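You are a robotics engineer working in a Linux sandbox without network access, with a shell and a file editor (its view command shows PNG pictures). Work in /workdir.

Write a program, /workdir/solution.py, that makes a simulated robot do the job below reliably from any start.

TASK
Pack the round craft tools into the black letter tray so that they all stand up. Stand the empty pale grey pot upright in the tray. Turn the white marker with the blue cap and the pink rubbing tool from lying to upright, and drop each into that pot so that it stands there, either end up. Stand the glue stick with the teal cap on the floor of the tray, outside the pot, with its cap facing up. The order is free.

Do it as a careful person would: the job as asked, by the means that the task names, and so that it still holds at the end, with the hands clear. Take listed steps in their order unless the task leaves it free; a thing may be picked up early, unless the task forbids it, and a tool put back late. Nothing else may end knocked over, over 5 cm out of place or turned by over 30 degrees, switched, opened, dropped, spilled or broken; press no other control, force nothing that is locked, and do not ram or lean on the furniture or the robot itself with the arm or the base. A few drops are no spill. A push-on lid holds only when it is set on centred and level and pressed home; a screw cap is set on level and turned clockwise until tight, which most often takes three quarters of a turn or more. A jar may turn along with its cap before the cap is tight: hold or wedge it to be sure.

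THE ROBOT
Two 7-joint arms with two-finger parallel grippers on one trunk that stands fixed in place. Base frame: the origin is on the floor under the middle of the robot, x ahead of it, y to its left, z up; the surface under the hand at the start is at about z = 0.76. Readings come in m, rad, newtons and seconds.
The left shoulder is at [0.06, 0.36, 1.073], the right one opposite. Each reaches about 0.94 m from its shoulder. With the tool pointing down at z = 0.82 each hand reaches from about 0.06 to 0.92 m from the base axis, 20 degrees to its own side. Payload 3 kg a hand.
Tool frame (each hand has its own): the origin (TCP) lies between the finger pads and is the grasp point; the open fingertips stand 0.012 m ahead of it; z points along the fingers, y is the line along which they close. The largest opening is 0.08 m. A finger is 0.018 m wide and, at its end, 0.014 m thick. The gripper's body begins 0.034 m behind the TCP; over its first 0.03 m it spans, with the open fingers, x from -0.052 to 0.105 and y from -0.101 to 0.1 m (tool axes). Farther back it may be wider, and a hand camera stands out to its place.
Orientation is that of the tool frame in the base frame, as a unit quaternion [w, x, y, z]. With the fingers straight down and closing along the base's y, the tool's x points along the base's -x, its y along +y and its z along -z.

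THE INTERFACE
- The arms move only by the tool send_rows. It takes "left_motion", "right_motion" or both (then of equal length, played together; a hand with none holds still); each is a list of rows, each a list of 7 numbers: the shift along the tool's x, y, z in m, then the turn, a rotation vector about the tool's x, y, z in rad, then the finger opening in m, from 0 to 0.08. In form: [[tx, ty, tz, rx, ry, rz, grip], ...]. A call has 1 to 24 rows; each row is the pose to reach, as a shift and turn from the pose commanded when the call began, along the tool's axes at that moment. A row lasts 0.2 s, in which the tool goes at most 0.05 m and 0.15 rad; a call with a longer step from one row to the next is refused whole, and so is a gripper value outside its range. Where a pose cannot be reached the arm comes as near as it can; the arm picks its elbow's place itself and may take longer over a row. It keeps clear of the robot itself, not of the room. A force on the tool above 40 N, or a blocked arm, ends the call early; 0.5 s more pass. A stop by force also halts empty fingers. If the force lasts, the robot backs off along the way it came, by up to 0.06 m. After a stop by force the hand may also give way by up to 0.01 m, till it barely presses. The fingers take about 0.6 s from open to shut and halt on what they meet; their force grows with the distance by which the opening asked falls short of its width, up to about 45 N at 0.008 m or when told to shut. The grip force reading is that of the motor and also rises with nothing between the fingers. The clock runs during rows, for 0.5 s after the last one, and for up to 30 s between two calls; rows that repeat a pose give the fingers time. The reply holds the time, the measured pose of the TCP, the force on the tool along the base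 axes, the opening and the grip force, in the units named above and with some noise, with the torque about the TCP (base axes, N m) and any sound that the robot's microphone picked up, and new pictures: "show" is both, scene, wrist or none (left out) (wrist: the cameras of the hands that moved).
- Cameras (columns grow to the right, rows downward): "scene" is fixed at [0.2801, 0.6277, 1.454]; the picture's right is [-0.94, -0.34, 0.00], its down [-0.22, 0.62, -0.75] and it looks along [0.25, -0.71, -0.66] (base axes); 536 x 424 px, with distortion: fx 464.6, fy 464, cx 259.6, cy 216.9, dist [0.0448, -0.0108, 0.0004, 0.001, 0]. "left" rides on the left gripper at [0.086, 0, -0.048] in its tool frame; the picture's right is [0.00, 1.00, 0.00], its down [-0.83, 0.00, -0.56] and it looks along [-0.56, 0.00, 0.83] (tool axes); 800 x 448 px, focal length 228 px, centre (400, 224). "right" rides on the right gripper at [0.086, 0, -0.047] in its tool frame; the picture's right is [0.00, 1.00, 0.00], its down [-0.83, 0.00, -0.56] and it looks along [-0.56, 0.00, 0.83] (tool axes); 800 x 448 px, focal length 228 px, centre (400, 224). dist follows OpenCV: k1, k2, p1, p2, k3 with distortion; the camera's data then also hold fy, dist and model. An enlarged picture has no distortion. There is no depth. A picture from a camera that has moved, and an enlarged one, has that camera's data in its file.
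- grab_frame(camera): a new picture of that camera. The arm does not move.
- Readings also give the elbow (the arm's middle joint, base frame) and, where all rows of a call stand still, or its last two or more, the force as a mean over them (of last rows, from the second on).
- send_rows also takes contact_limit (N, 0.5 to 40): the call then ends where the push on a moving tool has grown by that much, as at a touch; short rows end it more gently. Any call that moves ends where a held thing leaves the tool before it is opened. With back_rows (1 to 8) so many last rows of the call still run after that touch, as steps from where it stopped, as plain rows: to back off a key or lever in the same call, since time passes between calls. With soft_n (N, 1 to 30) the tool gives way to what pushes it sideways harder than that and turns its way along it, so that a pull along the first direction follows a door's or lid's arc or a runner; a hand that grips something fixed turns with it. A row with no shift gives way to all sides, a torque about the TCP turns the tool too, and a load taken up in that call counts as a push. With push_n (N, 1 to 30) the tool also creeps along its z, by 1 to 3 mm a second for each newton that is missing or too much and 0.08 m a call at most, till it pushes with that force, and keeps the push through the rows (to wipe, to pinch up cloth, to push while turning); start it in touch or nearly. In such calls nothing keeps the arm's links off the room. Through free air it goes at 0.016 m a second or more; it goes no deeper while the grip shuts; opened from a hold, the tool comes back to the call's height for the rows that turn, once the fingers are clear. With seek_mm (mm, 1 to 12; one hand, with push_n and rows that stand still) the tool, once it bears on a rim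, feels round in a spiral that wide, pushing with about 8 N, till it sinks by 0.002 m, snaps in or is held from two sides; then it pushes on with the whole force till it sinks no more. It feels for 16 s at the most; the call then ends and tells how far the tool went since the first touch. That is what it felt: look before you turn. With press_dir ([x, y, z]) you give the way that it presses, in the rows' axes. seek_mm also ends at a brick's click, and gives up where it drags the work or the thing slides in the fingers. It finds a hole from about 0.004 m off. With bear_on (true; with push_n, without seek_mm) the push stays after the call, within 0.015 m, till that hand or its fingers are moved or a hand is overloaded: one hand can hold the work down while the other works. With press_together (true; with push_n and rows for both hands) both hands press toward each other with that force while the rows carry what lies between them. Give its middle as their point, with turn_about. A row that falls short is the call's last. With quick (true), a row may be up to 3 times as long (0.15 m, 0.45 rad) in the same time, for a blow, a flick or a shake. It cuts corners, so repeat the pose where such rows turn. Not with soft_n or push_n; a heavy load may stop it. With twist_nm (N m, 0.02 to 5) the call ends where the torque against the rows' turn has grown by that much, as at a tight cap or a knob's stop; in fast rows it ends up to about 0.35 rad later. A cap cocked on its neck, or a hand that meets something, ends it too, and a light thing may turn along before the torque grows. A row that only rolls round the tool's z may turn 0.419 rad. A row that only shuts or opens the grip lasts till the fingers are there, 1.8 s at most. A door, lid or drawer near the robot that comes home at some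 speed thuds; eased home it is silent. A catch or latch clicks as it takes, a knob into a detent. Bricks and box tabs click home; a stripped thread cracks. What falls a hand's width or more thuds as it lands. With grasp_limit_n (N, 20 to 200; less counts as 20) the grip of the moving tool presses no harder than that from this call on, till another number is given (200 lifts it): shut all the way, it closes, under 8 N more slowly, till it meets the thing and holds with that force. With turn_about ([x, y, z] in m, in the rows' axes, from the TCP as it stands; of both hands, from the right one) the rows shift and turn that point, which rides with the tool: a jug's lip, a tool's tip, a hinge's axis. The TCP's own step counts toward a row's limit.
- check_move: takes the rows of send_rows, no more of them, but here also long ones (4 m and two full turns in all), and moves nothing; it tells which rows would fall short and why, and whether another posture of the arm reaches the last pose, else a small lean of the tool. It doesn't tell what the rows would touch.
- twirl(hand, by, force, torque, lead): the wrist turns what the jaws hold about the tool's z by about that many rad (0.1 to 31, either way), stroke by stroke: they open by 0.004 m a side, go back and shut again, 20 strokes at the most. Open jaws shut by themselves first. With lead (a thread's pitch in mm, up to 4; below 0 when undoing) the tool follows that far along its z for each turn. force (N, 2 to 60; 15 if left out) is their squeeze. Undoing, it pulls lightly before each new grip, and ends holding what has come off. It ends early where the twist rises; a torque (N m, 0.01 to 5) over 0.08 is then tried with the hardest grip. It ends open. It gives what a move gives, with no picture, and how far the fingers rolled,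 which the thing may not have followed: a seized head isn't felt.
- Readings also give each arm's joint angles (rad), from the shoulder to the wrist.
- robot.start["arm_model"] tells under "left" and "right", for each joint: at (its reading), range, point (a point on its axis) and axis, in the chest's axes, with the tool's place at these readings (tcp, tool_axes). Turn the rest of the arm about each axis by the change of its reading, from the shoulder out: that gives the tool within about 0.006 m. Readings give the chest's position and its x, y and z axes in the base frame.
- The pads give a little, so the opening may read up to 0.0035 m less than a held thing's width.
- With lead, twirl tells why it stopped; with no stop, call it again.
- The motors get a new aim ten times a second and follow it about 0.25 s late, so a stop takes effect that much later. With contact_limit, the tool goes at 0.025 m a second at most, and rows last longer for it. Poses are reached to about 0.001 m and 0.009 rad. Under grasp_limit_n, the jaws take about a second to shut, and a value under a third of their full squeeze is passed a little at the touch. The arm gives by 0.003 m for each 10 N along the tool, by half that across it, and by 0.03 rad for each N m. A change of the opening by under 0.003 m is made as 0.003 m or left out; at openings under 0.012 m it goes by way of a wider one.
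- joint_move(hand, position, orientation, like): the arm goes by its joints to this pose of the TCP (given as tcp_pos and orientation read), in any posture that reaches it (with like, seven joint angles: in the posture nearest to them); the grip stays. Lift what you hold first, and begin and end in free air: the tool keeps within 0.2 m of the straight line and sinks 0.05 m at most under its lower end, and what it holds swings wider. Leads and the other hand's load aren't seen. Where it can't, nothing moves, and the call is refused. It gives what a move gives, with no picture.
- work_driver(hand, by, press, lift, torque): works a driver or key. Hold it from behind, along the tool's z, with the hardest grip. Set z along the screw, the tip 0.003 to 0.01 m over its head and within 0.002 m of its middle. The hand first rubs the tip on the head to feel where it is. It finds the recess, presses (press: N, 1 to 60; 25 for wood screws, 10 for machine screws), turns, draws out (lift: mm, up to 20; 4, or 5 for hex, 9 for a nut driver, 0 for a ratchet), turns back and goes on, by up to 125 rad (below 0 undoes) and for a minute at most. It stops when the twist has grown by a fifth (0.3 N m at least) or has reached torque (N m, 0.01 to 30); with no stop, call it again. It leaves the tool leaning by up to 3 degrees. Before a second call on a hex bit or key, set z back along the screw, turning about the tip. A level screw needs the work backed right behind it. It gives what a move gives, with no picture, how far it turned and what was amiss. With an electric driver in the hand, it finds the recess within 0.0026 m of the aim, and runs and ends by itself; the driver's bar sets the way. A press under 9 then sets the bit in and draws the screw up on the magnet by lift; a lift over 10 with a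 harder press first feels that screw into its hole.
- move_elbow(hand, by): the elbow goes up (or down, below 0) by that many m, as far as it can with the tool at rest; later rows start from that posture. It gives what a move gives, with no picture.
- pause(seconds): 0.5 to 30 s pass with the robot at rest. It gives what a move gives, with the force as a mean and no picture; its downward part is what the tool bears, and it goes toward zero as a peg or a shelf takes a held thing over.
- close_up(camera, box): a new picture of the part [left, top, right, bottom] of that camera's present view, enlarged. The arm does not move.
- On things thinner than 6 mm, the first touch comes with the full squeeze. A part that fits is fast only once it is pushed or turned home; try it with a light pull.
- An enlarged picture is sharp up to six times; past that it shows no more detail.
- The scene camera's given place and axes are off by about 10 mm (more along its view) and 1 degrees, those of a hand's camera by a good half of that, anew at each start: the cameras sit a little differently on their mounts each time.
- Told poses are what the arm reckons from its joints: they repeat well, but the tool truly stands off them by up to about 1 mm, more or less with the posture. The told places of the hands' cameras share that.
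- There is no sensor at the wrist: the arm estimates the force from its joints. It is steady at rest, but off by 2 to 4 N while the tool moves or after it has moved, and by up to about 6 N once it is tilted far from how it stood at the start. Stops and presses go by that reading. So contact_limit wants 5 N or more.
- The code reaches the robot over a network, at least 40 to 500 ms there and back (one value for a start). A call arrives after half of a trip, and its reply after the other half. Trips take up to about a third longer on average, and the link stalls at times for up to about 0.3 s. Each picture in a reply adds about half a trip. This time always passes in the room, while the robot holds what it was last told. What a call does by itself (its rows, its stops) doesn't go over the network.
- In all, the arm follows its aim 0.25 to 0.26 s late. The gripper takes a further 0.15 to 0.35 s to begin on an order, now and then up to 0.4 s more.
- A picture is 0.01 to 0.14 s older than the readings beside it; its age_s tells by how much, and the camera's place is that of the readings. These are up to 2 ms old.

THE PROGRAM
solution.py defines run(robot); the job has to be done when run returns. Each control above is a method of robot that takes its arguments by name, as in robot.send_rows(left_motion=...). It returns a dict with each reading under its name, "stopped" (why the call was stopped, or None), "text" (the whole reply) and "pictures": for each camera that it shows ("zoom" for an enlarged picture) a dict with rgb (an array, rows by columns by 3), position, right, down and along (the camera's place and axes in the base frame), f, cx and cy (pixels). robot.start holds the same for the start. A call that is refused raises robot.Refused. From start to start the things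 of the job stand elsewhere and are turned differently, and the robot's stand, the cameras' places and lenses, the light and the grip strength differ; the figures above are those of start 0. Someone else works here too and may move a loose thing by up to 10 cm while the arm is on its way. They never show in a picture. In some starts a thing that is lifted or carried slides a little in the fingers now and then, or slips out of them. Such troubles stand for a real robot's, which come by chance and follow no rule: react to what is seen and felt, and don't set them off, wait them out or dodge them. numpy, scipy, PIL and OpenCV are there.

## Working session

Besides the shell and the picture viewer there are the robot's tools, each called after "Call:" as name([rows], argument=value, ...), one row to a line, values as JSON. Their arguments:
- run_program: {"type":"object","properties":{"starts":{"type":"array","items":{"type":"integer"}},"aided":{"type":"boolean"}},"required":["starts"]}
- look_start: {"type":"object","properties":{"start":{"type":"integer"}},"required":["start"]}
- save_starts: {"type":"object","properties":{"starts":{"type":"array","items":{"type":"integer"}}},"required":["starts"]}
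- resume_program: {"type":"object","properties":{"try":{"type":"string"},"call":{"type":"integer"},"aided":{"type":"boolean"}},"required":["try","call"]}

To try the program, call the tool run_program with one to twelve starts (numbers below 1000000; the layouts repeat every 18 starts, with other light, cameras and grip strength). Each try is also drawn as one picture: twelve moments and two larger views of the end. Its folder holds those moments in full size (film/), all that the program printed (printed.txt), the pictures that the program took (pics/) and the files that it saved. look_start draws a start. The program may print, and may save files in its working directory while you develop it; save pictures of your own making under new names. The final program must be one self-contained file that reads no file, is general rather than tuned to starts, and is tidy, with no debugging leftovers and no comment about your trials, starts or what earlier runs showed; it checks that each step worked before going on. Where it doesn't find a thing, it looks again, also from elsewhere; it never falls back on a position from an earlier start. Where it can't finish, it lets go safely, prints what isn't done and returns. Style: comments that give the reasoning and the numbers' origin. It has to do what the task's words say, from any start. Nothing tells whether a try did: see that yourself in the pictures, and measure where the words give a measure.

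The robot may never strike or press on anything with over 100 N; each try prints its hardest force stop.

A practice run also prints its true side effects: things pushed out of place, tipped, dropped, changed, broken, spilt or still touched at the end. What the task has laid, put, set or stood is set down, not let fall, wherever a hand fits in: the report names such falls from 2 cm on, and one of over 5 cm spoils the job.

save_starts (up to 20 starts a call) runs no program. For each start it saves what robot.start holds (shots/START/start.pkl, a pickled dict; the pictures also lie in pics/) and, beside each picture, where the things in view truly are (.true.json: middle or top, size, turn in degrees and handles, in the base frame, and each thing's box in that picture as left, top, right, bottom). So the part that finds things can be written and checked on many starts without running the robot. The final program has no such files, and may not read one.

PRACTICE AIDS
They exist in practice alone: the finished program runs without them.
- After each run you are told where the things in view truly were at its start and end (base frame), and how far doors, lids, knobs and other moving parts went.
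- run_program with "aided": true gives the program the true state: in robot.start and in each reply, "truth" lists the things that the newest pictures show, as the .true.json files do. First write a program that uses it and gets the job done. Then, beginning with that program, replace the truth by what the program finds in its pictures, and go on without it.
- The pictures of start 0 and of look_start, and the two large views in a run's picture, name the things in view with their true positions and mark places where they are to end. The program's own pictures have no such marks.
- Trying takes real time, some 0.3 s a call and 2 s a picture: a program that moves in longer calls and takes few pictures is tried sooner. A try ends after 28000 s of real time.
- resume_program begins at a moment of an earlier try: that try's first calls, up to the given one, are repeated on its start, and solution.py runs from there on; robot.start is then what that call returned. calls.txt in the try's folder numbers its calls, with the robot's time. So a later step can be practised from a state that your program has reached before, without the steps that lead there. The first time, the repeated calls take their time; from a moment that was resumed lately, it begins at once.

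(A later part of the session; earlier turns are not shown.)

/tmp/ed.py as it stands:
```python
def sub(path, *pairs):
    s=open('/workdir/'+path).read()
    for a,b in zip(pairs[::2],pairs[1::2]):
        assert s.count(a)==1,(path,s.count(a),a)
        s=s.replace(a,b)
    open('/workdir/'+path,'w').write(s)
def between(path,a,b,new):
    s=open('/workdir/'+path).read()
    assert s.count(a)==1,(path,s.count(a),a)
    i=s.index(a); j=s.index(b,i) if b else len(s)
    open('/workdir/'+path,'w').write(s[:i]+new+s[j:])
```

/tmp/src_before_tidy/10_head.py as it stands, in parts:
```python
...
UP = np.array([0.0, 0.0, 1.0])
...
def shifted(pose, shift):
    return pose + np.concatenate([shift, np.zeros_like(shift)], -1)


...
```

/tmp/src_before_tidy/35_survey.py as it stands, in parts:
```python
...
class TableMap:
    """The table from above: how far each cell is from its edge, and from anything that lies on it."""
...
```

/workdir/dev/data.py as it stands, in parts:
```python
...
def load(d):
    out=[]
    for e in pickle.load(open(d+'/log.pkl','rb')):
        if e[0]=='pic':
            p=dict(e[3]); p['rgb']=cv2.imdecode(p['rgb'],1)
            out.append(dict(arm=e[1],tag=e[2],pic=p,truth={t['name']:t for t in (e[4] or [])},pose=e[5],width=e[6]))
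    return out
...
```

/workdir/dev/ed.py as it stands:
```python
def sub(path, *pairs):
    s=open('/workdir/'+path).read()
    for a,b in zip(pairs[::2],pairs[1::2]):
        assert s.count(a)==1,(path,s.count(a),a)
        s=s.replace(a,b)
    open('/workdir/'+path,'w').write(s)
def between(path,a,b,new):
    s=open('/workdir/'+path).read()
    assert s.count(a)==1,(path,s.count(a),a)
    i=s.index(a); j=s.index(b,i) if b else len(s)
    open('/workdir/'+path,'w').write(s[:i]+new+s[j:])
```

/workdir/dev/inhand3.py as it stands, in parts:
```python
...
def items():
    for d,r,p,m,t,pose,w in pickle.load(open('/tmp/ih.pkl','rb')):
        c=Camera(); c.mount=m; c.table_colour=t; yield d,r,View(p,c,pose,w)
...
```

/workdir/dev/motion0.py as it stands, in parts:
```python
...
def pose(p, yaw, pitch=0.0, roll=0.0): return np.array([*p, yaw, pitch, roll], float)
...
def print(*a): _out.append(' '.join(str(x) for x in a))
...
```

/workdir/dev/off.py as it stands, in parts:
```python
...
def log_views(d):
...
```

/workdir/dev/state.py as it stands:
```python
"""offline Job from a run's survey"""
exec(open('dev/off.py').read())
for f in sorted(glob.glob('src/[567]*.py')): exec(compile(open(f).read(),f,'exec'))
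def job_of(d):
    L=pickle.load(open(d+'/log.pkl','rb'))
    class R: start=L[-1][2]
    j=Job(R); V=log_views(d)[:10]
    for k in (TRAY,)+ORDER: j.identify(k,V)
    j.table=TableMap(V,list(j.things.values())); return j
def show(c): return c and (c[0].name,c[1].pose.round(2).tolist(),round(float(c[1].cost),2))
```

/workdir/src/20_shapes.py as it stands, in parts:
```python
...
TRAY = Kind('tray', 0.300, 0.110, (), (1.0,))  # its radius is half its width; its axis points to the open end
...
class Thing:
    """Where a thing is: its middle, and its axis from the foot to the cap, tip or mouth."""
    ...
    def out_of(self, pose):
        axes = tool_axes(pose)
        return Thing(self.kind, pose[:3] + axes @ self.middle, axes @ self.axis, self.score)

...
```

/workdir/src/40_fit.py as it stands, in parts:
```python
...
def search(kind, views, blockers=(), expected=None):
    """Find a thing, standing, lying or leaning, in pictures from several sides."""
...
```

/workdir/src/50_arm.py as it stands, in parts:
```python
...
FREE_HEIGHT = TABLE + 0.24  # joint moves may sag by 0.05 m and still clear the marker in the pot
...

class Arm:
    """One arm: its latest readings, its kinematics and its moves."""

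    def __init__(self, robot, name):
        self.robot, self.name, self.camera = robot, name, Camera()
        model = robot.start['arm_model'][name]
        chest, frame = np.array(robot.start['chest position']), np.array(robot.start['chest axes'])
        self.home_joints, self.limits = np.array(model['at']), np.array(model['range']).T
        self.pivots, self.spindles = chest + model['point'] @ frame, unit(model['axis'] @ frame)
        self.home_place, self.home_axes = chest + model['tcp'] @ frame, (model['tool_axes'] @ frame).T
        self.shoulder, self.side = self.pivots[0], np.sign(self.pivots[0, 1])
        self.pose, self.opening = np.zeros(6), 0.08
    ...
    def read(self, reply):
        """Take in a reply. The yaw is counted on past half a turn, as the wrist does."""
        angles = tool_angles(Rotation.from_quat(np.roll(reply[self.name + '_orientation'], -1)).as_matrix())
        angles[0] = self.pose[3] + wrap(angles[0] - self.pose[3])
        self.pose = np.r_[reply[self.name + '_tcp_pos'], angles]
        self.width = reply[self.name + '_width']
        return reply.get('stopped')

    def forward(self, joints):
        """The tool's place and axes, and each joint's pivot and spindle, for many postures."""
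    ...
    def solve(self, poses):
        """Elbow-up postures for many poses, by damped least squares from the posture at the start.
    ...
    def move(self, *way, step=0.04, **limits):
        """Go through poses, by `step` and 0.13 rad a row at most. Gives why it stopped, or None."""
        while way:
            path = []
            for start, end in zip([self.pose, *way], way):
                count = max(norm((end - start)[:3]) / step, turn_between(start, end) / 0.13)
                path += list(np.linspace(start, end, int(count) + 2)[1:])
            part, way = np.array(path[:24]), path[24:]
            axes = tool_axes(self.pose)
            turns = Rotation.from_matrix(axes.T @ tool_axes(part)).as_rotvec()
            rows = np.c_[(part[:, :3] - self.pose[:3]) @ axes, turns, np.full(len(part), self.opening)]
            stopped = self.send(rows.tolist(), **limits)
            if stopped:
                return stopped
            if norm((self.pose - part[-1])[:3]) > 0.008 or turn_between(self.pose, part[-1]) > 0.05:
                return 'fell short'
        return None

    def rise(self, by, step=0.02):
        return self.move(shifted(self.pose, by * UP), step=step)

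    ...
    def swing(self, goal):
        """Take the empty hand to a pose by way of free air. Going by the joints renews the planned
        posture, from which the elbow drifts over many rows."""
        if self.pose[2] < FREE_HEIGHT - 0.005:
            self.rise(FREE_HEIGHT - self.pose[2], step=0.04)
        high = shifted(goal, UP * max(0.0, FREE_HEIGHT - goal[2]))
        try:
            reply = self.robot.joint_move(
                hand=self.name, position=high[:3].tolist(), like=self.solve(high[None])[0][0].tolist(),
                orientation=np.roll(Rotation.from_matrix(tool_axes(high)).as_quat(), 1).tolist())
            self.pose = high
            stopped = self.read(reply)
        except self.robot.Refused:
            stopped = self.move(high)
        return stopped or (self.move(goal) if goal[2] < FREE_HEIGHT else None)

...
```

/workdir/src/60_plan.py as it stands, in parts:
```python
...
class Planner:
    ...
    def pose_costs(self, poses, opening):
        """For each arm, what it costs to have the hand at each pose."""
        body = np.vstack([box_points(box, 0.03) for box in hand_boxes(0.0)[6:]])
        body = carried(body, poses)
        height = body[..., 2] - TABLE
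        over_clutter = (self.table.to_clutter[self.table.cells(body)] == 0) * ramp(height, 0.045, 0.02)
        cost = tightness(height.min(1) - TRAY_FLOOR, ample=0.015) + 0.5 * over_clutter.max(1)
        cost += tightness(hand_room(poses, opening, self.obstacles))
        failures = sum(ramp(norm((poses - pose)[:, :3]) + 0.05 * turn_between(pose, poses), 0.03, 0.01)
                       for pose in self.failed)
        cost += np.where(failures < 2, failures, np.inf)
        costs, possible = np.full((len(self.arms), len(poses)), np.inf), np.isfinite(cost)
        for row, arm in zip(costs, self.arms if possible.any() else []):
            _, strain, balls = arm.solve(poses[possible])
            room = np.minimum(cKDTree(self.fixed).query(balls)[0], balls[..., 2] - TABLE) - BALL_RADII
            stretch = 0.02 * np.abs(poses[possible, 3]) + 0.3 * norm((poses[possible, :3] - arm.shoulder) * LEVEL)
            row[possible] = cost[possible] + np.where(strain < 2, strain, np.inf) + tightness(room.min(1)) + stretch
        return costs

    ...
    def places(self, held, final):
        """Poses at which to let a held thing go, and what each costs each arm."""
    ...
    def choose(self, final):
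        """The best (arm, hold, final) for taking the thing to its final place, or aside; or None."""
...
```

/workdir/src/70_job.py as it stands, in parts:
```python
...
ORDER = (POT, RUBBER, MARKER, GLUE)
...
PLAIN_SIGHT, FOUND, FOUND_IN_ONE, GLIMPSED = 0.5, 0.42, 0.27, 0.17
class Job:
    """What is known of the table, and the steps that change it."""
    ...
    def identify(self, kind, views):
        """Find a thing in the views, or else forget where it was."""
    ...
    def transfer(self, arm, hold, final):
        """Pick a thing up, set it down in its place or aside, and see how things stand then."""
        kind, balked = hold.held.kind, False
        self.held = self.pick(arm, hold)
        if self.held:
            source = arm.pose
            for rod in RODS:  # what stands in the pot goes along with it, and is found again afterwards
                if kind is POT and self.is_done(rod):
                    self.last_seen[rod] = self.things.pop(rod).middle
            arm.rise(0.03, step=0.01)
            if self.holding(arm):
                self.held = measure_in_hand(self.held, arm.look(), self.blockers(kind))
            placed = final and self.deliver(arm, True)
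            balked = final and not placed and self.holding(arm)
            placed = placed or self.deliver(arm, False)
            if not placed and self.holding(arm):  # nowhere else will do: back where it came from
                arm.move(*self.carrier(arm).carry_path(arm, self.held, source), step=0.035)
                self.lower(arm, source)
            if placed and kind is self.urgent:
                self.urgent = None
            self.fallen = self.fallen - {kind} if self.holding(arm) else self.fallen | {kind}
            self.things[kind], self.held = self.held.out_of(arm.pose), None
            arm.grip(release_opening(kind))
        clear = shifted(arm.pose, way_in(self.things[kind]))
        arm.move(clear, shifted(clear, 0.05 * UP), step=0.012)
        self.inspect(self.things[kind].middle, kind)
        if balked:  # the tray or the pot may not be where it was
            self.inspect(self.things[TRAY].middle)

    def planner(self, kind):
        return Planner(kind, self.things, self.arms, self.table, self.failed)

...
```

View /tmp/a.png

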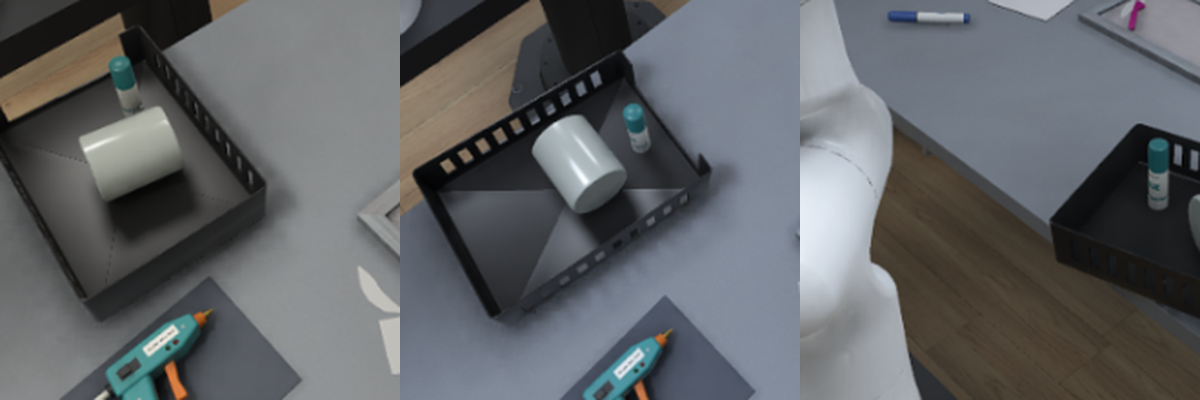

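```bash
cd /workdir && for s in 140 146; do grep -E "DROPPED|NUDGE|ASIDE.*\(|CHOOSE.*\(|left the tool|PICK FAILED|DELIVER|FIND| search (mar|rub).*tilt [789][0-9] " runs/022_start$s/out.txt | awk '/DROPPED (mar|rub)/{f=1} f' | sed -E 's/ +/ /g; s/array//g; s/np\.//g; s/\[ /[/g; s/ \]/]/g; s/([^0-9])0\./\1./g; s/ tilt [0-9]+ z.*//; s/, /,/g' | cut -c1-120 | head -42; echo; done
```

```text
 277.2 DROPPED marker
 277.2 DELIVER aside False
 296.4 #49 search mar [.594 -.296 .775] tilt 92 yaw -111 sc .71 ERR [1 2 2]
 296.4 ASIDE marker 2.2 s ('right',([.578,-.339,.784,4.354,.028,.175]),.042,1.01)
 340.8 DELIVER aside False
 377.2 #57 search mar [.596 -.297 .774] tilt 91 yaw -111 sc .72 ERR [0 1 1]
 377.2 ASIDE marker 1.9 s ('right',([.58 ,-.339,.783,4.344,.012,.175]),.042,.98)
 423.4 DELIVER aside False
 456.4 #65 search mar [.597 -.297 .774] tilt 92 yaw -111 sc .70 ERR [0 1 1]
 456.4 ASIDE marker 2.1 s ('right',([.581,-.339,.783,4.351,.035,.175]),.042,1.02)
 503.7 DELIVER aside False
 537.6 #73 search mar [.598 -.297 .774] tilt 93 yaw -111 sc .73 ERR [0 1 1]
 537.6 ASIDE marker 2.2 s ('right',([.582,-.339,.782,4.344,.044,.175]),.042,1.04)
 585.7 DELIVER aside False
 619.8 #81 search mar [.6 -.296 .774] tilt 92 yaw -111 sc .72 ERR [0 2 1]
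 619.8 ASIDE marker 2.1 s ('right',([.583,-.339,.783,4.34 ,.04 ,.175]),.042,1.03)
 667.5 DELIVER aside False
 701.7 #89 search mar [.602 -.298 .775] tilt 93 yaw -111 sc .73 ERR [0 1 2]
 701.7 NUDGE marker ('right',([.6 ,-.304,.797,2.767,. ,.]),([-.015,.006,-.]),True_)
 751.7 #96 search mar [.596 -.295 .773] tilt 93 yaw -111 sc .71 ERR [0 1 1]
 751.7 NUDGE marker ('right',([.599,-.303,.796,2.778,. ,.]),([-.026,.01 ,-.]),True_)
 799.5 #103 search mar [.576 -.286 .774] tilt 89 yaw -112 sc .72 ERR [-2 3 1]
 799.5 ASIDE marker 2.3 s ('right',([.559,-.328,.784,4.327,-.014,.175]),.042,.98)
 845.3 DELIVER aside False
 879.1 #111 search mar [.576 -.287 .774] tilt 92 yaw -111 sc .70 ERR [-2 3 1]
 879.1 NUDGE marker ('right',([.571,-.293,.797,2.778,. ,.]),([.021,-.008,.]),True_)
 930.0 #118 search mar [.543 -.273 .774] tilt 89 yaw -113 sc .75 ERR [0 2 2]
 930.0 ASIDE marker 2.5 s ('right',([.525,-.315,.787,-2.033,.327,-.184]),.042,.93)
 970.7 DELIVER aside True
 988.1 #127 search mar [.457 .318 .768] tilt 90 yaw -47 sc .77 ERR [1 1 0]
 988.1 CHOOSE marker 1.0 s ('left',([.488,.284,.775,-.829,.646,-.]),.042,.05)
1042.7 #136 search rub [.5 -.228 .824] tilt 13 yaw -116 sc .54 ERR [-2 4 -1]
1042.7 #136 search mar [.525 -.22 .832] tilt 5 yaw -24 sc .50 ERR [-5 1 -3]
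1042.7 CHOOSE glue stick 1.1 s ('right',([.576,.143,.843,-.524,. ,.]),.048,.0)
1069.7 STOP stopped in row 5 (right hand): the held thing left the tool; the comma short by [.056 .409 .001 .002 -.002 .
1069.7 DELIVER final False
1069.7 DELIVER aside False
1089.1 CHOOSE glue stick 1.0 s ('right',([.591,.115,.842,-.524,. ,.]),.048,.0)
1150.5 #157 search rub [.502 -.228 .824] tilt 14 yaw -127 sc .41 ERR [0 4 -1]
1150.5 #157 search mar [.53 -.223 .832] tilt 2 yaw 119 sc .57 ERR [0 -2 -3]

 277.5 DROPPED marker
 277.5 DELIVER aside False
 295.3 #56 search mar [.571 -.214 .775] tilt 92 yaw -87 sc .75 ERR [2 1 3]
 295.3 NUDGE marker ('left',([.569,-.221,.797,.047,. ,.]),([-.01,-. ,-.]),True_)
 341.9 #63 search mar [.585 -.212 .775] tilt 88 yaw -88 sc .67 ERR [2 2 1]
 341.9 NUDGE marker ('left',([.582,-.219,.799,-3.102,. ,.]),([-.01,-. ,-.]),True_)
 394.7 #70 search mar [.579 -.213 .774] tilt 91 yaw -88 sc .71 ERR [2 2 1]
 394.7 NUDGE marker ('right',([.579,-.22 ,.797,-6.248,. ,.]),([-.016,-.001,-.]),True_)
 436.0 #77 search mar [.571 -.214 .774] tilt 92 yaw -88 sc .74 ERR [2 1 2]
 436.0 ASIDE pot 8.5 s ('left',([.475,-.261,.845,-. ,. ,.]),.029,.0)
 488.0 DELIVER aside True
 500.5 NUDGE marker ('left',([.577,-.221,.797,-3.103,. ,.]),([-.028,-.001,-.]),True_)
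 546.9 #93 search mar [.555 -.214 .774] tilt 91 yaw -88 sc .77 ERR [0 2 2]
 546.9 NUDGE marker ('left',([.575,-.261,.783,-3.112,.3 ,.]),([-.044,-.001,-.]),False_)
 598.2 #100 search mar [.544 -.213 .774] tilt 92 yaw -130 sc .76 ERR [1 2 2]
 598.2 CHOOSE marker .3 s ('right',([.515,-.247,.779,-2.273,.688,.]),.042,.05)
 656.2 CHOOSE pot .6 s ('left',([.453,.041,.852,-1.047,. ,.]),.029,.5)
 710.8 CHOOSE glue stick 1.1 s ('right',([.566,.14 ,.841,1.92 ,-.925,.]),.048,.05)
 766.5 ASIDE rubbing tool 6.5 s ('left',([.747,.051,.779,-2.351,-.083,.]),.034,.3)
 793.7 PICK FAILED
 806.9 #135 search rub [.763 .067 .771] tilt 85 yaw -133 sc .81 ERR [-3 5 -1]
 806.9 ASIDE rubbing tool 6.0 s ('left',([.769,.074,.777,.812,.079,.]),.034,.48)
 837.6 STOP stopped in row 17 (left hand): the held thing left the tool; the comma short by [.022 -. -.001 -. -.005 .005
 837.6 DELIVER aside False
 851.3 #143 search rub [.669 .069 .765] tilt 89 yaw 126 sc .82 ERR [5 3 0]
 851.3 CHOOSE rubbing tool .6 s ('right',([.656,.087,.774,2.193,.631,.]),.034,.05)
 887.3 DROPPED rubbing tool
 887.3 DELIVER aside False
 899.0 #151 search rub [.404 -.305 .769] tilt 89 yaw -81 sc .75 ERR [-4 1 0]
 899.0 NUDGE rubbing tool None
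 899.0 ASIDE glue stick 4.6 s ('right',([.511,-.334,.846,1.745,-.925,-.]),.048,.05)
 945.0 DELIVER aside True
 960.9 NUDGE rubbing tool None
 960.9 ASIDE pot 7.2 s ('right',([.511,-.191,.856,-1.047,. ,.]),.029,.5)
1010.5 DELIVER aside True
1027.6 NUDGE rubbing tool ('right',([.407,-.311,.791,.151,.6 ,.]),([.035,.005,.]),True_)
1058.0 #175 search rub [.462 -.355 .77] tilt 91 yaw -90 sc .75 ERR [-4 2 1]
1058.0 ASIDE rubbing tool 1.2 s ('right',([.462,-.345,.78 ,1.572,-.018,.175]),.018,1.47)
1088.2 DELIVER aside True
1101.8 #184 search rub [.406 .017 .764] tilt 90 yaw -90 sc .83 ERR [-4 1 -1]
1101.8 CHOOSE pot 1.1 s ('right',([.477,.24 ,.842,2.443,. ,.]),.029,.0)
1146.9 CHOOSE rubbing tool .4 s ('left',([.406,-.005,.773,-1.567,.647,.]),.034,.05)
```

```bash
cd /workdir && awk '$1>=296 && $1<=360' runs/022_start140/out.txt | sed -E 's/ +/ /g; s/array//g; s/\[ /[/g; s/ \]/]/g; s/([^0-9])0\./\1./g; s/, /,/g' | cut -c1-230 | grep -v "search\|track"
```

```text
 296.4 done: ['pot','rub']
 296.4 CHOOSE marker .0 s None
 296.4 ASIDE marker 2.2 s ('right',([.578,-.339,.784,4.354,.028,.175]),.042,1.01)
 319.6 grip .0192 None
 321.0 #53 inhand d [-5. -. .] .0 mar [.594 -.301 .804] tilt 91 yaw -111 sc .29 ERR [-1 -3 2] tilt 18 z [.79,.814]
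 321.0 carry 39 top .901 goal [.43 .28 .779 4.189 -. .]
 332.1 STOP fell short short by [.107 -.199 .091 .003 .023 .18] {'step': .035} [.0,-.1,-1.8] [2.857,-1.485,-1.552,1.782,-1.656,1.627,-2.697]
 332.1 carry 16 top .9 goal [.43 .28 .779 4.189 -. .]
 335.6 STOP fell short short by [.045 -.187 .054 -.005 .02 .178] {'step': .035} [.2,-1.1,-.8] [2.859,-1.602,-1.552,1.916,-1.754,1.679,-2.559]
 335.6 carry 11 top .846 goal [.43 .28 .779 4.189 -. .]
 338.3 STOP fell short short by [.044 -.186 .001 -.005 .023 .177] {'step': .035} [-.5,-.3,-.5] [2.859,-1.723,-1.597,1.906,-1.883,1.674,-2.567]
 338.3 carry 11 top .845 goal [.43 .28 .779 4.189 -. .]
 340.8 STOP fell short short by [.045 -.186 . -.005 .023 .177] {'step': .035} [-.1,.0,.0] [2.861,-1.723,-1.599,1.904,-1.883,1.672,-2.567]
 340.8 DELIVER aside False
 340.8 carry 32 top .9 goal [.579 -.338 .784 4.34 .024 .174]
 357.5 STOP stopped in row 11 (right hand): the force on the tool changed by as mu short by [.001 -. .01 .002 .004 -.002] {'step': .0015,'contact_limit': 5} [-.2,.1,-1.3] 
 357.5 lower True -.2
```

```bash
cd /workdir && cat > /tmp/t.py <<'E'
exec(open('dev/state.py').read())
L=pickle.load(open('runs/022_start140/log.pkl','rb'))
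class R: start=L[-1][2]
a=Arm(R,'right'); np.set_printoptions(precision=2,suppress=True,linewidth=160)
print(a.limits)
for p in [(.578,-.339,.784),(.5,0,.85),(.43,.28,.779)]:
  P=np.array([[*p,y,.028,.175] for y in (-4.4,-3.5,-3,-1.93,0,2,3,3.5,4,4.354)])
  j,s,b=a.solve(P); piv=a.forward(j)[2]
  for x in zip(P[:,3],j,s,piv[:,3,2]): print(x[0],x[1],round(x[2],2),round(x[3],2))
  print()
E
python /tmp/t.py; grep -l "fell short" runs/01[3-9]*/out.txt runs/022*/out.txt
```

```text
[[-2.86 -1.73 -2.86  0.1  -2.86 -0.58 -3.65]
 [ 2.86  1.73  2.86  3.04  2.86  3.12  2.08]]
-4.4 [ 0.93  0.73 -0.85  2.15  0.72  0.8   2.23] 596.28 1.27
-3.5 [ 1.21  0.96 -1.05  2.2   1.06  0.76  2.23] 279.59 1.22
-3.0 [ 1.29  1.05 -1.1   2.23  1.25  0.76  2.23] 96.96 1.2
-1.93 [ 0.15  0.45 -0.1   2.41 -0.03  0.11  2.03] 36.12 1.32
0.0 [-0.12  0.47  0.13  2.28  0.28  0.43 -0.25] 0.29 1.32
2.0 [-0.01  0.5   0.06  2.2  -0.21  0.61 -1.77] 0.03 1.31
3.0 [ 0.04  0.47  0.    2.28 -0.44  0.43 -2.55] 0.29 1.32
3.5 [ 0.07  0.46 -0.05  2.33 -0.48  0.3  -3.01] 0.65 1.32
4.0 [ 0.01  0.46 -0.02  2.37 -0.49  0.18 -3.52] 7.65 1.32
4.354 [-0.43  0.51  0.36  2.34 -0.91  0.23 -3.6 ] 1.58 1.31

-4.4 [ 0.27  0.5   0.42  2.01 -0.22  0.86 -1.06] 0.0 1.31
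-3.5 [ 1.53  0.65 -0.86  2.01  0.51  0.89  2.23] 564.99 1.29
-3.0 [ 1.69  0.74 -1.    2.07  0.65  0.81  2.23] 396.16 1.28
-1.93 [ 1.8   0.79 -1.07  2.16  0.93  0.66  2.07] 13.89 1.27
0.0 [0.55 0.39 0.12 2.21 0.24 0.47 0.45] 0.21 1.33
2.0 [ 0.6   0.46  0.09  2.01 -0.03  0.85 -1.3 ] 0.0 1.32
3.0 [ 0.64  0.44  0.08  2.06 -0.24  0.77 -2.1 ] 0.0 1.32
3.5 [ 0.65  0.42  0.07  2.12 -0.33  0.67 -2.53] 0.0 1.33
4.0 [ 0.65  0.39  0.05  2.18 -0.37  0.54 -2.99] 0.1 1.33
4.354 [ 0.66  0.38  0.03  2.22 -0.35  0.45 -3.36] 0.27 1.34

-4.4 [ 0.82  1.13  0.34  1.06 -0.24  1.14 -0.77] 0.0 1.14
-3.5 [ 1.55  1.3  -0.92  1.05  0.87  1.35  2.23] 667.67 1.11
-3.0 [ 1.64  1.34 -1.01  1.12  0.92  1.26  2.23] 516.29 1.1
-1.93 [ 1.79  1.39 -1.11  1.31  1.13  1.06  2.23] 166.19 1.09
0.0 [0.94 0.93 0.11 1.47 0.05 0.62 0.96] 0.03 1.2
2.0 [ 0.98  1.11  0.08  1.05 -0.    1.15 -0.97] 0.0 1.14
3.0 [ 1.03  1.1   0.05  1.06 -0.15  1.14 -1.86] 0.0 1.14
3.5 [ 1.05  1.05  0.04  1.17 -0.21  1.03 -2.3 ] 0.0 1.16
4.0 [ 1.06  1.    0.02  1.29 -0.25  0.88 -2.76] 0.0 1.18
4.354 [ 1.06  0.96  0.02  1.37 -0.26  0.78 -3.1 ] 0.0 1.19

runs/013_start79/out.txt
runs/013_start89/out.txt
runs/019_start120/out.txt
runs/019_start136/out.txt
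runs/022_start140/out.txt
runs/022_start143/out.txt
```

```bash
cd /workdir && for d in 013_start79 013_start89 019_start120 019_start136 022_start143; do echo == $d; grep -B1 -A1 "STOP fell short" runs/$d/out.txt | sed -E 's/ +/ /g; s/array//g; s/\[ /[/g; s/ \]/]/g; s/([^0-9])0\./\1./g; s/, /,/g' | cut -c1-170 | head -5; done
```

```text
== 013_start79
 180.4 carry 55 top .997 goal [.461 -.302 .885 4.189 -.855 .]
 187.0 STOP fell short short by [.086 .483 -.18 -.233 1.503 .014] {'step': .035} [1.0,.4,.3] [1.182,.909,-.651,1.775,2.859,-.565,1.798]
 187.0 carry 40 top .997 goal [.461 -.302 .885 4.189 -.855 .]
 189.7 STOP fell short short by [.085 .484 -.162 -.226 1.5 .024] {'step': .035} [.6,.5,1.0] [1.194,.859,-.665,1.803,2.845,-.574,1.791]
 189.7 carry 40 top .997 goal [.461 -.302 .885 4.189 -.855 .]
== 013_start89
 204.8 carry 48 top .998 goal [.407 -.203 .887 -1.833 -.855 .]
 211.4 STOP fell short short by [.054 .187 -.152 1.495 1.504 -.001] {'step': .035} [-2.4,-2.7,1.8] [2.854,-1.543,-1.667,1.587,-1.004,1.841,1.007]
 211.4 carry 26 top .998 goal [.407 -.203 .887 -1.833 -.855 .]
 212.9 STOP fell short short by [.054 .186 -.162 1.486 1.503 -.002] {'step': .035} [-2.7,-3.6,-.8] [2.855,-1.684,-1.571,1.569,-1.134,1.934,1.04]
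 212.9 carry 26 top .998 goal [.407 -.203 .887 -1.833 -.855 .]
== 019_start120
 240.8 REFUSED right [.784 .006 1.006] it found no way there; nothing moved
 244.0 STOP fell short short by [-.025 -.025 .007 .095 .008 -.004] {} [-2.4,.2,2.1] [.374,1.122,.098,.44,.11,1.649,1.253]
 244.0 swing stop fell short [.784 .006 1.006 -.923 .2 .]
--
 314.7 REFUSED right [.767 .022 1.006] it found no way there; nothing moved
== 019_start136
 504.9 STOP stopped in row 6 (right hand): the force on the tool changed by as muc short by [-.002 -. .035 -.003 .003 -.005] {'step': .003,'contact_limit': 6} [1.1,1.1,3.
 508.0 STOP fell short short by [. -.001 -.023 .006 -.001 .] {'step': .04} [-.7,.6,1.9] [1.251,1.281,-.614,.367,-.01,1.819,-1.192]
== 022_start143
 133.4 carry 57 top .872 goal [.463 -.335 .847 1.42 .686 .003]
 138.5 STOP fell short short by [.243 .375 -.051 -2.901 -.001 -.001] {'step': .035} [.7,-.5,-1.3] [.634,1.41,-.091,.435,-.429,1.745,-.862]
 138.5 carry 22 top .87 goal [.501 .382 .774 -1.309 .785 .]
--
 206.1 carry 71 top .901 goal [.328 -.328 .847 -4.976 .642 .004]
```

```bash
cd /workdir && python - <<'E'
exec(open('dev/ed.py').read())
sub('src/50_arm.py', """> 0.05:
                return 'fell short'
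""", """> 0.05:
                # The elbow may have drifted down till a joint is at its limit; 0.3 m is the upper arm's length.
                self.read(self.robot.move_elbow(hand=self.name, by=0.3))
                return 'fell short'
""")
sub('src/70_job.py', """  # nowhere else will do: back where it came from
""", """  # nowhere will do with this grip: back where it came from
                self.failed.append(source)
""")
E
cat > dev/elbow.py <<'E'


_run2 = run
def run(robot):
    for by in (0.3, 0.3, 0.3):
        try: r = robot.move_elbow(hand='left', by=by); print(r['left_elbow'], r['stopped'], r['text'][:150])
        except robot.Refused as e: print('refused', e)
    _run2(robot)
E
./build.sh dev/trace.py dev/elbow.py; awk '$2>274 && $2<283' runs/022_start140/calls.txt
```

```text
1775 solution.py
152 274.6 s send_rows
153 275.8 s send_rows
154 277.2 s send_rows
155 278.5 s send_rows
156 280.3 s send_rows
157 281.4 s send_rows
```

Call:
resume_program(try="022_start140", call=157, aided=true)

```text
start 140: the program ran to its end; ended at 1129 s after 430 calls; force stops 0; side effects: none; picture: runs/023_start140/film.png
truly, at the start (base frame, m): brush pot middle [0.548, 0.026, 0.807], turned -123.0 degrees; tray top [0.53, -0.273, 0.764], turned -180.0 degrees; marker pen middle [0.505, 0.37, 0.769], turned -175.0 degrees; burnisher middle [0.769, 0.128, 0.772], turned -140.0 degrees; glue stick middle [0.577, 0.144, 0.808], turned -30.0 degrees; letter tray middle [0.53, -0.273, 0.792], turned -180.0 degrees; glue gun switch middle [0.685, -0.39, 0.792], slid to 0.0 (shut 0.0, open 0.008); hot glue gun middle [0.72, -0.355, 0.775], turned -90.0 degrees; glue gun trigger middle [0.72, -0.358, 0.775], slid to -0.0 (shut 0.0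, open 0.012); loaded glue stick middle [0.685, -0.423, 0.776], slid to 0.0 (shut 0.0, open 0.05); silicone glue mat middle [0.725, -0.37, 0.761], turned -88.0 degrees; small leaf transfer middle [0.782, -0.144, 0.76], its own corners [[0.746, -0.139, 0.76], [0.769, -0.155, 0.76], [0.796, -0.154, 0.76], [0.818, -0.136, 0.76]], 100% lying open; white backing board middle [0.733, 0.318, 0.761], turned -77.0 degrees; spent backing paper middle [0.762, 0.284, 0.763], its own corners [[0.734, 0.298, 0.763], [0.732, 0.272, 0.763], [0.79, 0.274, 0.763], [0.792, 0.29, 0.763]], 100% lying open; large leaf transfer middle [0.836, -0.165, 0.76], its own corners [[0.819, -0.14, 0.76], [0.804, -0.165, 0.76], [0.851, -0.192, 0.76], [0.87, -0.167, 0.76]], 100% lying open; bare wood plaque middle [0.71, 0.52, 0.766], turned -87.0 degrees
truly, at the end (base frame, m): brush pot middle [0.536, -0.206, 0.811], turned -79.0 degrees; tray top [0.53, -0.273, 0.764], turned -180.0 degrees; marker pen middle [0.544, -0.186, 0.835], turned 105.0 degrees; burnisher middle [0.519, -0.225, 0.825], turned -128.0 degrees; glue stick middle [0.551, -0.33, 0.812], turned -30.0 degrees
truly, parts that move: glue gun switch slides from 0 (shut) to 8 (open) mm: 0 at the start, 0 to 0 on the way, 0 at the end; glue gun trigger slides from 0 (shut) to 12 (open) mm: -0 at the start, -0 to -0 on the way, -0 at the end; loaded glue stick slides from 0 (shut) to 50 (open) mm: 0 at the start, 0 to 0 on the way, 0 at the end
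[0.2868, 0.1721, 1.2131] None clock: 282.4
left_tcp_pos: [0.607, -0.2566, 1.0004]
left_orientation: [-0.26, -0.562, 0.762, -0.189]
left_wrist_force: [-0.3, 1.5, -0.5]
left_moment: 
[0.2868, 0.1721, 1.2131] None clock: 283.3
left_tcp_pos: [0.6069, -0.2566, 1.0004]
left_orientation: [-0.26, -0.562, 0.762, -0.189]
left_wrist_force: [-0.3, 1.5, -0.5]
left_moment:
[0.2868, 0.1721, 1.2131] None clock: 284.3
left_tcp_pos: [0.6069, -0.2566, 1.0004]
left_orientation: [-0.26, -0.562, 0.762, -0.189]
left_wrist_force: [-0.3, 1.5, -0.5]
left_moment:
All four things stand in the tray.
tries [1, 0, 10, 1] cpu 157 lean [12, 16]
```

```bash
cd /workdir && cat > dev/short.sh <<'E'
#!/bin/sh
grep -E "DROPPED|NUDGE|ASIDE.*\(|CHOOSE.*\(|left the tool|fell short|PICK FAILED|DELIVER|FIND|Error" $1/out.txt | sed -E 's/ +/ /g; s/array//g; s/np\.//g; s/\[ /[/g; s/ \]/]/g; s/([^0-9])0\./\1./g; s/ tilt [0-9]+ z.*//; s/, /,/g; s/STOP.*left the tool.*/SLIP/; s/ [0-9.]+ s / /' | cut -c1-150
E
chmod +x dev/short.sh; dev/short.sh runs/023_start140
```

```text
 318.6 ASIDE marker ('right',([.578,-.338,.783,4.351,.009,.175]),.042,.97)
 371.9 STOP fell short short by [.044 -.19 . -.006 .011 .175] {'step': .035} [-.9,-.3,-1.5] [2.859,-1.712,-1.604,1.904,-1.868,1.674,-2.571]
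 375.1 STOP fell short short by [.044 -.19 . -.006 .011 .175] {'step': .035} [-.9,-.1,-1.6] [2.859,-1.712,-1.604,1.904,-1.868,1.674,-2.571]
 378.4 STOP fell short short by [.044 -.19 . -.006 .011 .175] {'step': .035} [-.9,-.2,-1.7] [2.859,-1.712,-1.604,1.904,-1.868,1.674,-2.571]
 381.7 STOP fell short short by [.044 -.19 . -.006 .011 .175] {'step': .035} [-.9,-.2,-1.6] [2.859,-1.712,-1.604,1.904,-1.868,1.674,-2.571]
 381.7 DELIVER aside False
 416.3 ASIDE marker ('right',([.583,-.327,.783,4.346,.041,.175]),.042,1.21)
 454.6 STOP fell short short by [.109 -.203 .09 .004 .046 .172] {'step': .035} [-.4,-.5,-2.1] [2.855,-1.426,-1.597,1.773,-1.609,1.548,-2.7]
 458.7 STOP fell short short by [.046 -.191 .054 .001 .043 .17] {'step': .035} [-.8,-.7,-2.1] [2.855,-1.564,-1.576,1.911,-1.733,1.62,-2.566]
 462.3 STOP fell short short by [.045 -.189 .002 .001 .043 .17] {'step': .035} [.3,-.7,-1.7] [2.857,-1.719,-1.599,1.901,-1.89,1.648,-2.578]
 465.3 STOP fell short short by [.045 -.189 .002 .001 .043 .17] {'step': .035} [.3,-.8,-1.6] [2.857,-1.719,-1.599,1.901,-1.89,1.648,-2.578]
 465.3 DELIVER aside False
 499.1 ASIDE marker ('right',([.58 ,-.339,.783,4.328,.019,.175]),.042,.99)
 534.1 STOP fell short short by [.125 -.207 .092 -.008 .015 .175] {'step': .035} [.0,-.3,-2.7] [2.857,-1.419,-1.602,1.737,-1.593,1.571,-2.728]
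 538.1 STOP fell short short by [.053 -.191 .064 -.008 .015 .175] {'step': .035} [.0,-1.1,-1.5] [2.857,-1.51,-1.585,1.895,-1.674,1.62,-2.569]
 541.4 STOP fell short short by [.051 -.189 . -.008 .015 .175] {'step': .035} [-.1,-.5,-1.7] [2.861,-1.719,-1.599,1.887,-1.876,1.67,-2.581]
 544.4 STOP fell short short by [.051 -.189 . -.008 .015 .175] {'step': .035} [-.2,-.5,-1.7] [2.861,-1.719,-1.599,1.887,-1.876,1.67,-2.581]
 544.4 DELIVER aside False
 578.4 NUDGE marker ('right',([.603,-.305,.797,2.745,. ,.]),([-.026,.011,-.]),True_)
 625.7 ASIDE marker ('right',([.573,-.321,.786,4.309,-.032,.175]),.042,1.2)
 662.2 STOP fell short short by [.06 -.206 .092 .004 -.031 .177] {'step': .035} [-.1,-.2,-2.5] [2.857,-1.407,-1.581,1.861,-1.555,1.628,-2.625]
 665.5 STOP fell short short by [.061 -.206 .085 .004 -.031 .177] {'step': .035} [1.2,-.9,-1.9] [2.857,-1.412,-1.593,1.862,-1.562,1.618,-2.621]
 668.5 STOP fell short short by [.061 -.206 .085 -.005 -.03 .177] {'step': .035} [-.5,.5,-.5] [2.857,-1.391,-1.606,1.861,-1.546,1.602,-2.615]
 671.6 STOP fell short short by [.061 -.206 .091 -.005 -.03 .177] {'step': .035} [-.3,-.9,-2.9] [2.857,-1.384,-1.597,1.861,-1.538,1.607,-2.616]
 671.6 DELIVER aside False
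 704.9 NUDGE marker ('right',([.597,-.302,.796,2.741,. ,.]),([-.026,.011,-.]),True_)
 752.1 ASIDE marker ('right',([.564,-.317,.783,4.287,-.016,.175]),.026,1.14)
 789.0 STOP fell short short by [.056 -.204 .084 .002 -.022 .17] {'step': .035} [.1,-.1,-1.9] [2.857,-1.429,-1.588,1.869,-1.578,1.618,-2.611]
 792.5 STOP fell short short by [.056 -.203 .002 .001 -.017 .173] {'step': .035} [.1,-1.0,-2.8] [2.857,-1.723,-1.59,1.868,-1.862,1.7,-2.62]
 795.6 STOP fell short short by [.056 -.203 .001 .003 -.017 .173] {'step': .035} [-.1,-.8,-1.9] [2.855,-1.723,-1.592,1.868,-1.864,1.698,-2.62]
 798.8 STOP fell short short by [.056 -.203 .002 .003 -.017 .173] {'step': .035} [.6,-.9,-2.5] [2.855,-1.721,-1.59,1.868,-1.862,1.698,-2.62]
 798.8 DELIVER aside False
 835.0 NUDGE marker None
 835.0 ASIDE pot ('right',([.543,-.236,.845,.873,. ,.]),.029,.0)
 890.9 DELIVER aside True
 909.5 ASIDE marker ('left',([.589,-.264,.785,-1.987,.021,.175]),.042,2.04)
 942.8 DELIVER aside True
 958.7 CHOOSE pot ('right',([.475,.283,.842,.698,. ,.]),.029,.0)
1008.8 CHOOSE marker ('right',([.375,.073,.775,2.606,.654,.]),.042,.05)
1058.6 CHOOSE glue stick ('right',([.578,.143,.842,1.047,. ,.]),.048,.0)
```

```bash
cd /workdir && cat > /tmp/t.py <<'E'
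exec(open('dev/state.py').read())
L=pickle.load(open('runs/022_start140/log.pkl','rb'))
class R: start=L[-1][2]
a=Arm(R,'right'); np.set_printoptions(precision=2,suppress=True,linewidth=160)
P=np.array([[.578,-.339,z,4.351,.009,.175] for z in (.783,.82,.86,.9,.95,1.0)])
j,s,b=a.solve(P)
for x in zip(P[:,2],j,s): print(x[0],x[1],round(x[2],2))
E
python /tmp/t.py; awk '$2>316 && $2<350' runs/023_start140/calls.txt; grep -h -E "^ *[0-9.]+ (CHOOSE|ASIDE|NUDGE).*\(" runs/01[4-9]*/out.txt | wc -l; python - <<'E'
import glob,re
# long joint moves in the plain runs
n=0
for d in sorted(glob.glob('/workdir/runs/02[01]_*')+glob.glob('/workdir/runs/016_*')):
    L=[l.split() for l in open(d+'/calls.txt')]
    out=[]
    for a,b in zip(L,L[1:]):
        if b[3]=='joint_move' and a[3]!='grab_frame' and float(b[1])-float(a[1])>7: out.append((b[0],round(float(b[1])-float(a[1]))))
    if out: print(d[-12:],out)
E
```

```text
0.783 [-0.39  0.5   0.33  2.33 -0.9   0.24 -3.6 ] 1.58
0.82 [-0.66  0.45  0.6   2.36 -0.92  0.36 -3.61] 4.14
0.86 [-0.96  0.44  0.93  2.37 -0.93  0.49 -3.63] 10.46
0.9 [-1.06  0.32  1.06  2.4  -0.72  0.51 -3.77] 60.31
0.95 [-0.18  0.03  0.22  2.43 -0.16  0.52 -3.8 ] 171.75
1.0 [ 0.25 -0.07 -0.2   2.39 -0.14  0.65 -3.8 ] 178.98
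181 316.1 s grab_frame
182 318.6 s joint_move
183 318.7 s grab_frame
184 344.7 s send_rows
185 347.9 s joint_move
186 349.3 s send_rows
187 349.4 s grab_frame
205
020_start184 [('79', 7)]
```

```bash
cd /workdir && python - <<'E'
exec(open('dev/ed.py').read())
sub('src/50_arm.py', """                # The elbow may have drifted down till a joint is at its limit; 0.3 m is the upper arm's length.
                self.read(self.robot.move_elbow(hand=self.name, by=0.3))
""", "")
E
cat > dev/plans.py <<'E'
exec(open('dev/state.py').read())
import os,re,time,sys
by={}
for d in sorted(glob.glob('runs/01[2-9]_*')+glob.glob('runs/022_*')):
    if os.path.exists(d+'/log.pkl') and '018_' not in d: by[int(d.split('start')[1])%18]=d
for lay in sorted(by)[int(sys.argv[1])::2]:
    f=f'/tmp/job{lay}.pkl'
    if not os.path.exists(f):
        j=job_of(by[lay]); pickle.dump((j.robot.start,[(k.name,t.middle,t.axis) for k,t in j.things.items()],j.table.__dict__),open(f,'wb'))
    st,T,tb=pickle.load(open(f,'rb'))
    class R: start=st
    j=Job(R); K={k.name:k for k in (TRAY,)+ORDER}; j.things={K[n]:Thing(K[n],m,a) for n,m,a in T}
    j.table=TableMap.__new__(TableMap); j.table.__dict__.update(tb)
    out=[]; t=time.time()
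    for k in ORDER:
        p=j.planner(k); c=p.choose(final=True)
        if c:
            P,C=p.places(c[1].held,True); C=C[j.arms.index(c[0])]; j.things[k]=c[1].held.out_of(P[C.argmin()])
            out.append(f'{c[0].name[0]}{c[1].pose[3]:.1f}/{c[1].pose[4]:.1f}>{C.min():.2f}')
        else: c=p.choose(final=False); out.append('ASIDE' if c else 'NONE')
    print(lay,*out,f'{time.time()-t:.0f}s',flush=True)
E
(python dev/plans.py 0 > /tmp/a0 & python dev/plans.py 1 > /tmp/a1; wait); sort -n /tmp/a0 /tmp/a1 > /tmp/before; cat /tmp/before
```

```text
0 l-0.0/0.0>0.84 l-2.5/0.5>1.14 l-0.5/0.6>2.60 r0.7/0.0>2.22 4s
2 l-0.0/0.0>1.30 l-2.4/0.6>1.12 l-0.3/0.6>1.75 r1.9/-0.9>1.56 4s
4 r0.7/0.0>1.93 l-2.5/0.5>1.18 l-0.8/0.6>1.94 r1.6/-0.9>1.63 4s
6 l-0.0/0.0>0.89 l-2.4/0.6>1.12 r-1.1/0.6>1.98 r1.9/-0.9>2.59 4s
8 r1.0/0.0>1.37 l-2.5/0.6>1.13 l-2.0/0.6>2.55 l-0.0/0.0>1.19 4s
10 l-0.0/0.0>1.31 l-2.4/0.6>1.12 r-0.1/0.6>1.53 r1.6/-0.9>2.09 4s
12 l-0.5/0.0>1.06 l-2.4/0.6>1.21 l1.2/0.6>1.97 r-0.5/0.0>2.36 4s
14 l-0.0/0.0>0.83 l-2.4/0.6>1.13 r3.2/0.7>1.56 r-0.2/0.0>1.79 5s
16 l-0.0/0.0>1.36 l-2.5/0.6>1.14 l-1.0/0.8>2.10 r-0.2/0.0>1.84 4sTraceback (most recent call last):
  File "/workdir/dev/plans.py", line 16, in <module>
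    p=j.planner(k); c=p.choose(final=True)
  File "src/70_job.py", line 326, in planner
    return Planner(kind, self.things, self.arms, self.table, self.failed)
  File "src/60_plan.py", line 153, in __init__
    self.thing, self.tray, self.pot = things[kind], things[TRAY], things.get(POT)
                                                    ~~~~~~^^^^^^
KeyError: Kind(name='tray', length=0.3, radius=0.11, bands=(), shares=(1.0,))
```

```bash
cd /workdir && rm -f /tmp/job1.pkl && python - <<'E'
exec(open('dev/ed.py').read())
sub('dev/state.py', """    for k in (TRAY,)+ORDER: j.identify(k,V)
""", """    t=search(TRAY,V)
    if t.score<PLAIN_SIGHT: V=log_views(d)[:14]; print(d,'tray',round(t.score,2),'->',round(search(TRAY,V).score,2),file=__import__('sys').stderr)
    for k in (TRAY,)+ORDER: j.identify(k,V)
""")
E
python dev/plans.py 1 > /tmp/a1; sort -n /tmp/a0 /tmp/a1 > /tmp/before; cat /tmp/a1
```

```text
1 r0.5/0.0>1.72 l-2.5/0.5>2.01 r2.5/0.6>2.06 r1.7/-0.9>2.25 4s
3 l-0.0/0.0>1.30 l-2.4/0.6>1.17 l0.9/0.8>2.11 r-0.0/0.0>2.27 5s
5 l-0.0/0.0>1.39 l-2.5/0.6>1.15 r1.2/0.6>1.98 l-0.0/0.0>1.12 4s
7 l-0.5/0.0>0.83 l-2.4/0.7>1.10 l2.2/0.8>2.06 r-0.5/0.0>1.85 4s
9 l-0.0/0.0>1.42 l-2.5/0.5>1.15 r-0.3/0.7>1.94 r2.6/-0.9>1.78 4s
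11 l0.5/0.0>1.29 l-2.5/0.6>1.12 l-2.4/0.8>2.10 l0.2/0.0>1.95 4s
13 l-0.0/0.0>1.34 l-2.5/0.6>1.12 r1.9/0.6>1.55 r1.6/-0.9>2.26 4s
15 l-1.0/0.0>1.41 l-2.5/0.5>1.26 r3.1/0.6>1.52 l-1.7/0.0>1.33 4s
17 l-0.0/0.0>1.26 l-2.4/0.5>1.20 l2.1/0.7>2.10 l-0.5/0.0>1.60 4sruns/015_start91 tray 0.32 -> 0.57
```

```bash
cd /workdir && python - <<'E'
exec(open('dev/ed.py').read())
sub('src/50_arm.py', """

class Arm:
""", """

def in_free_air(pose):
    \"\"\"The pose straight over a low one, from which the empty hand comes down and to which it goes back.\"\"\"
    return shifted(pose, UP * np.maximum(0.0, FREE_HEIGHT - pose[..., 2:3]))


class Arm:
""", "        high = shifted(goal, UP * max(0.0, FREE_HEIGHT - goal[2]))\n", "        high = in_free_air(goal)\n",
"""            self.rise(FREE_HEIGHT - self.pose[2], step=0.04)
""", """            self.move(in_free_air(self.pose))
""")
sub('src/60_plan.py', """            _, strain, balls = arm.solve(poses[possible])
""", """            _, strain, balls = arm.solve(poses[possible])
            in_reach = np.maximum(strain, arm.solve(in_free_air(poses[possible]))[1]) < 2
""", "np.where(strain < 2, strain, np.inf)", "np.where(in_reach, strain, np.inf)")
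E
(python dev/plans.py 0 > /tmp/a0 & python dev/plans.py 1 > /tmp/a1; wait); sort -n /tmp/a0 /tmp/a1 > /tmp/after; diff <(cut -d' ' -f1-5 /tmp/before) <(cut -d' ' -f1-5 /tmp/after); cut -d' ' -f6 /tmp/after | xargs
```

```text
18c18
< 17 l-0.0/0.0>1.26 l-2.4/0.5>1.20 l2.1/0.7>2.10 l-0.5/0.0>1.60
---
> 17 l-0.0/0.0>1.26 l-2.4/0.5>1.20 ASIDE l-0.5/0.0>1.60
5s 6s 5s 5s 6s 5s 6s 5s 6s 5s 5s 6s 5s 5s 6s 6s 6s 17s
```

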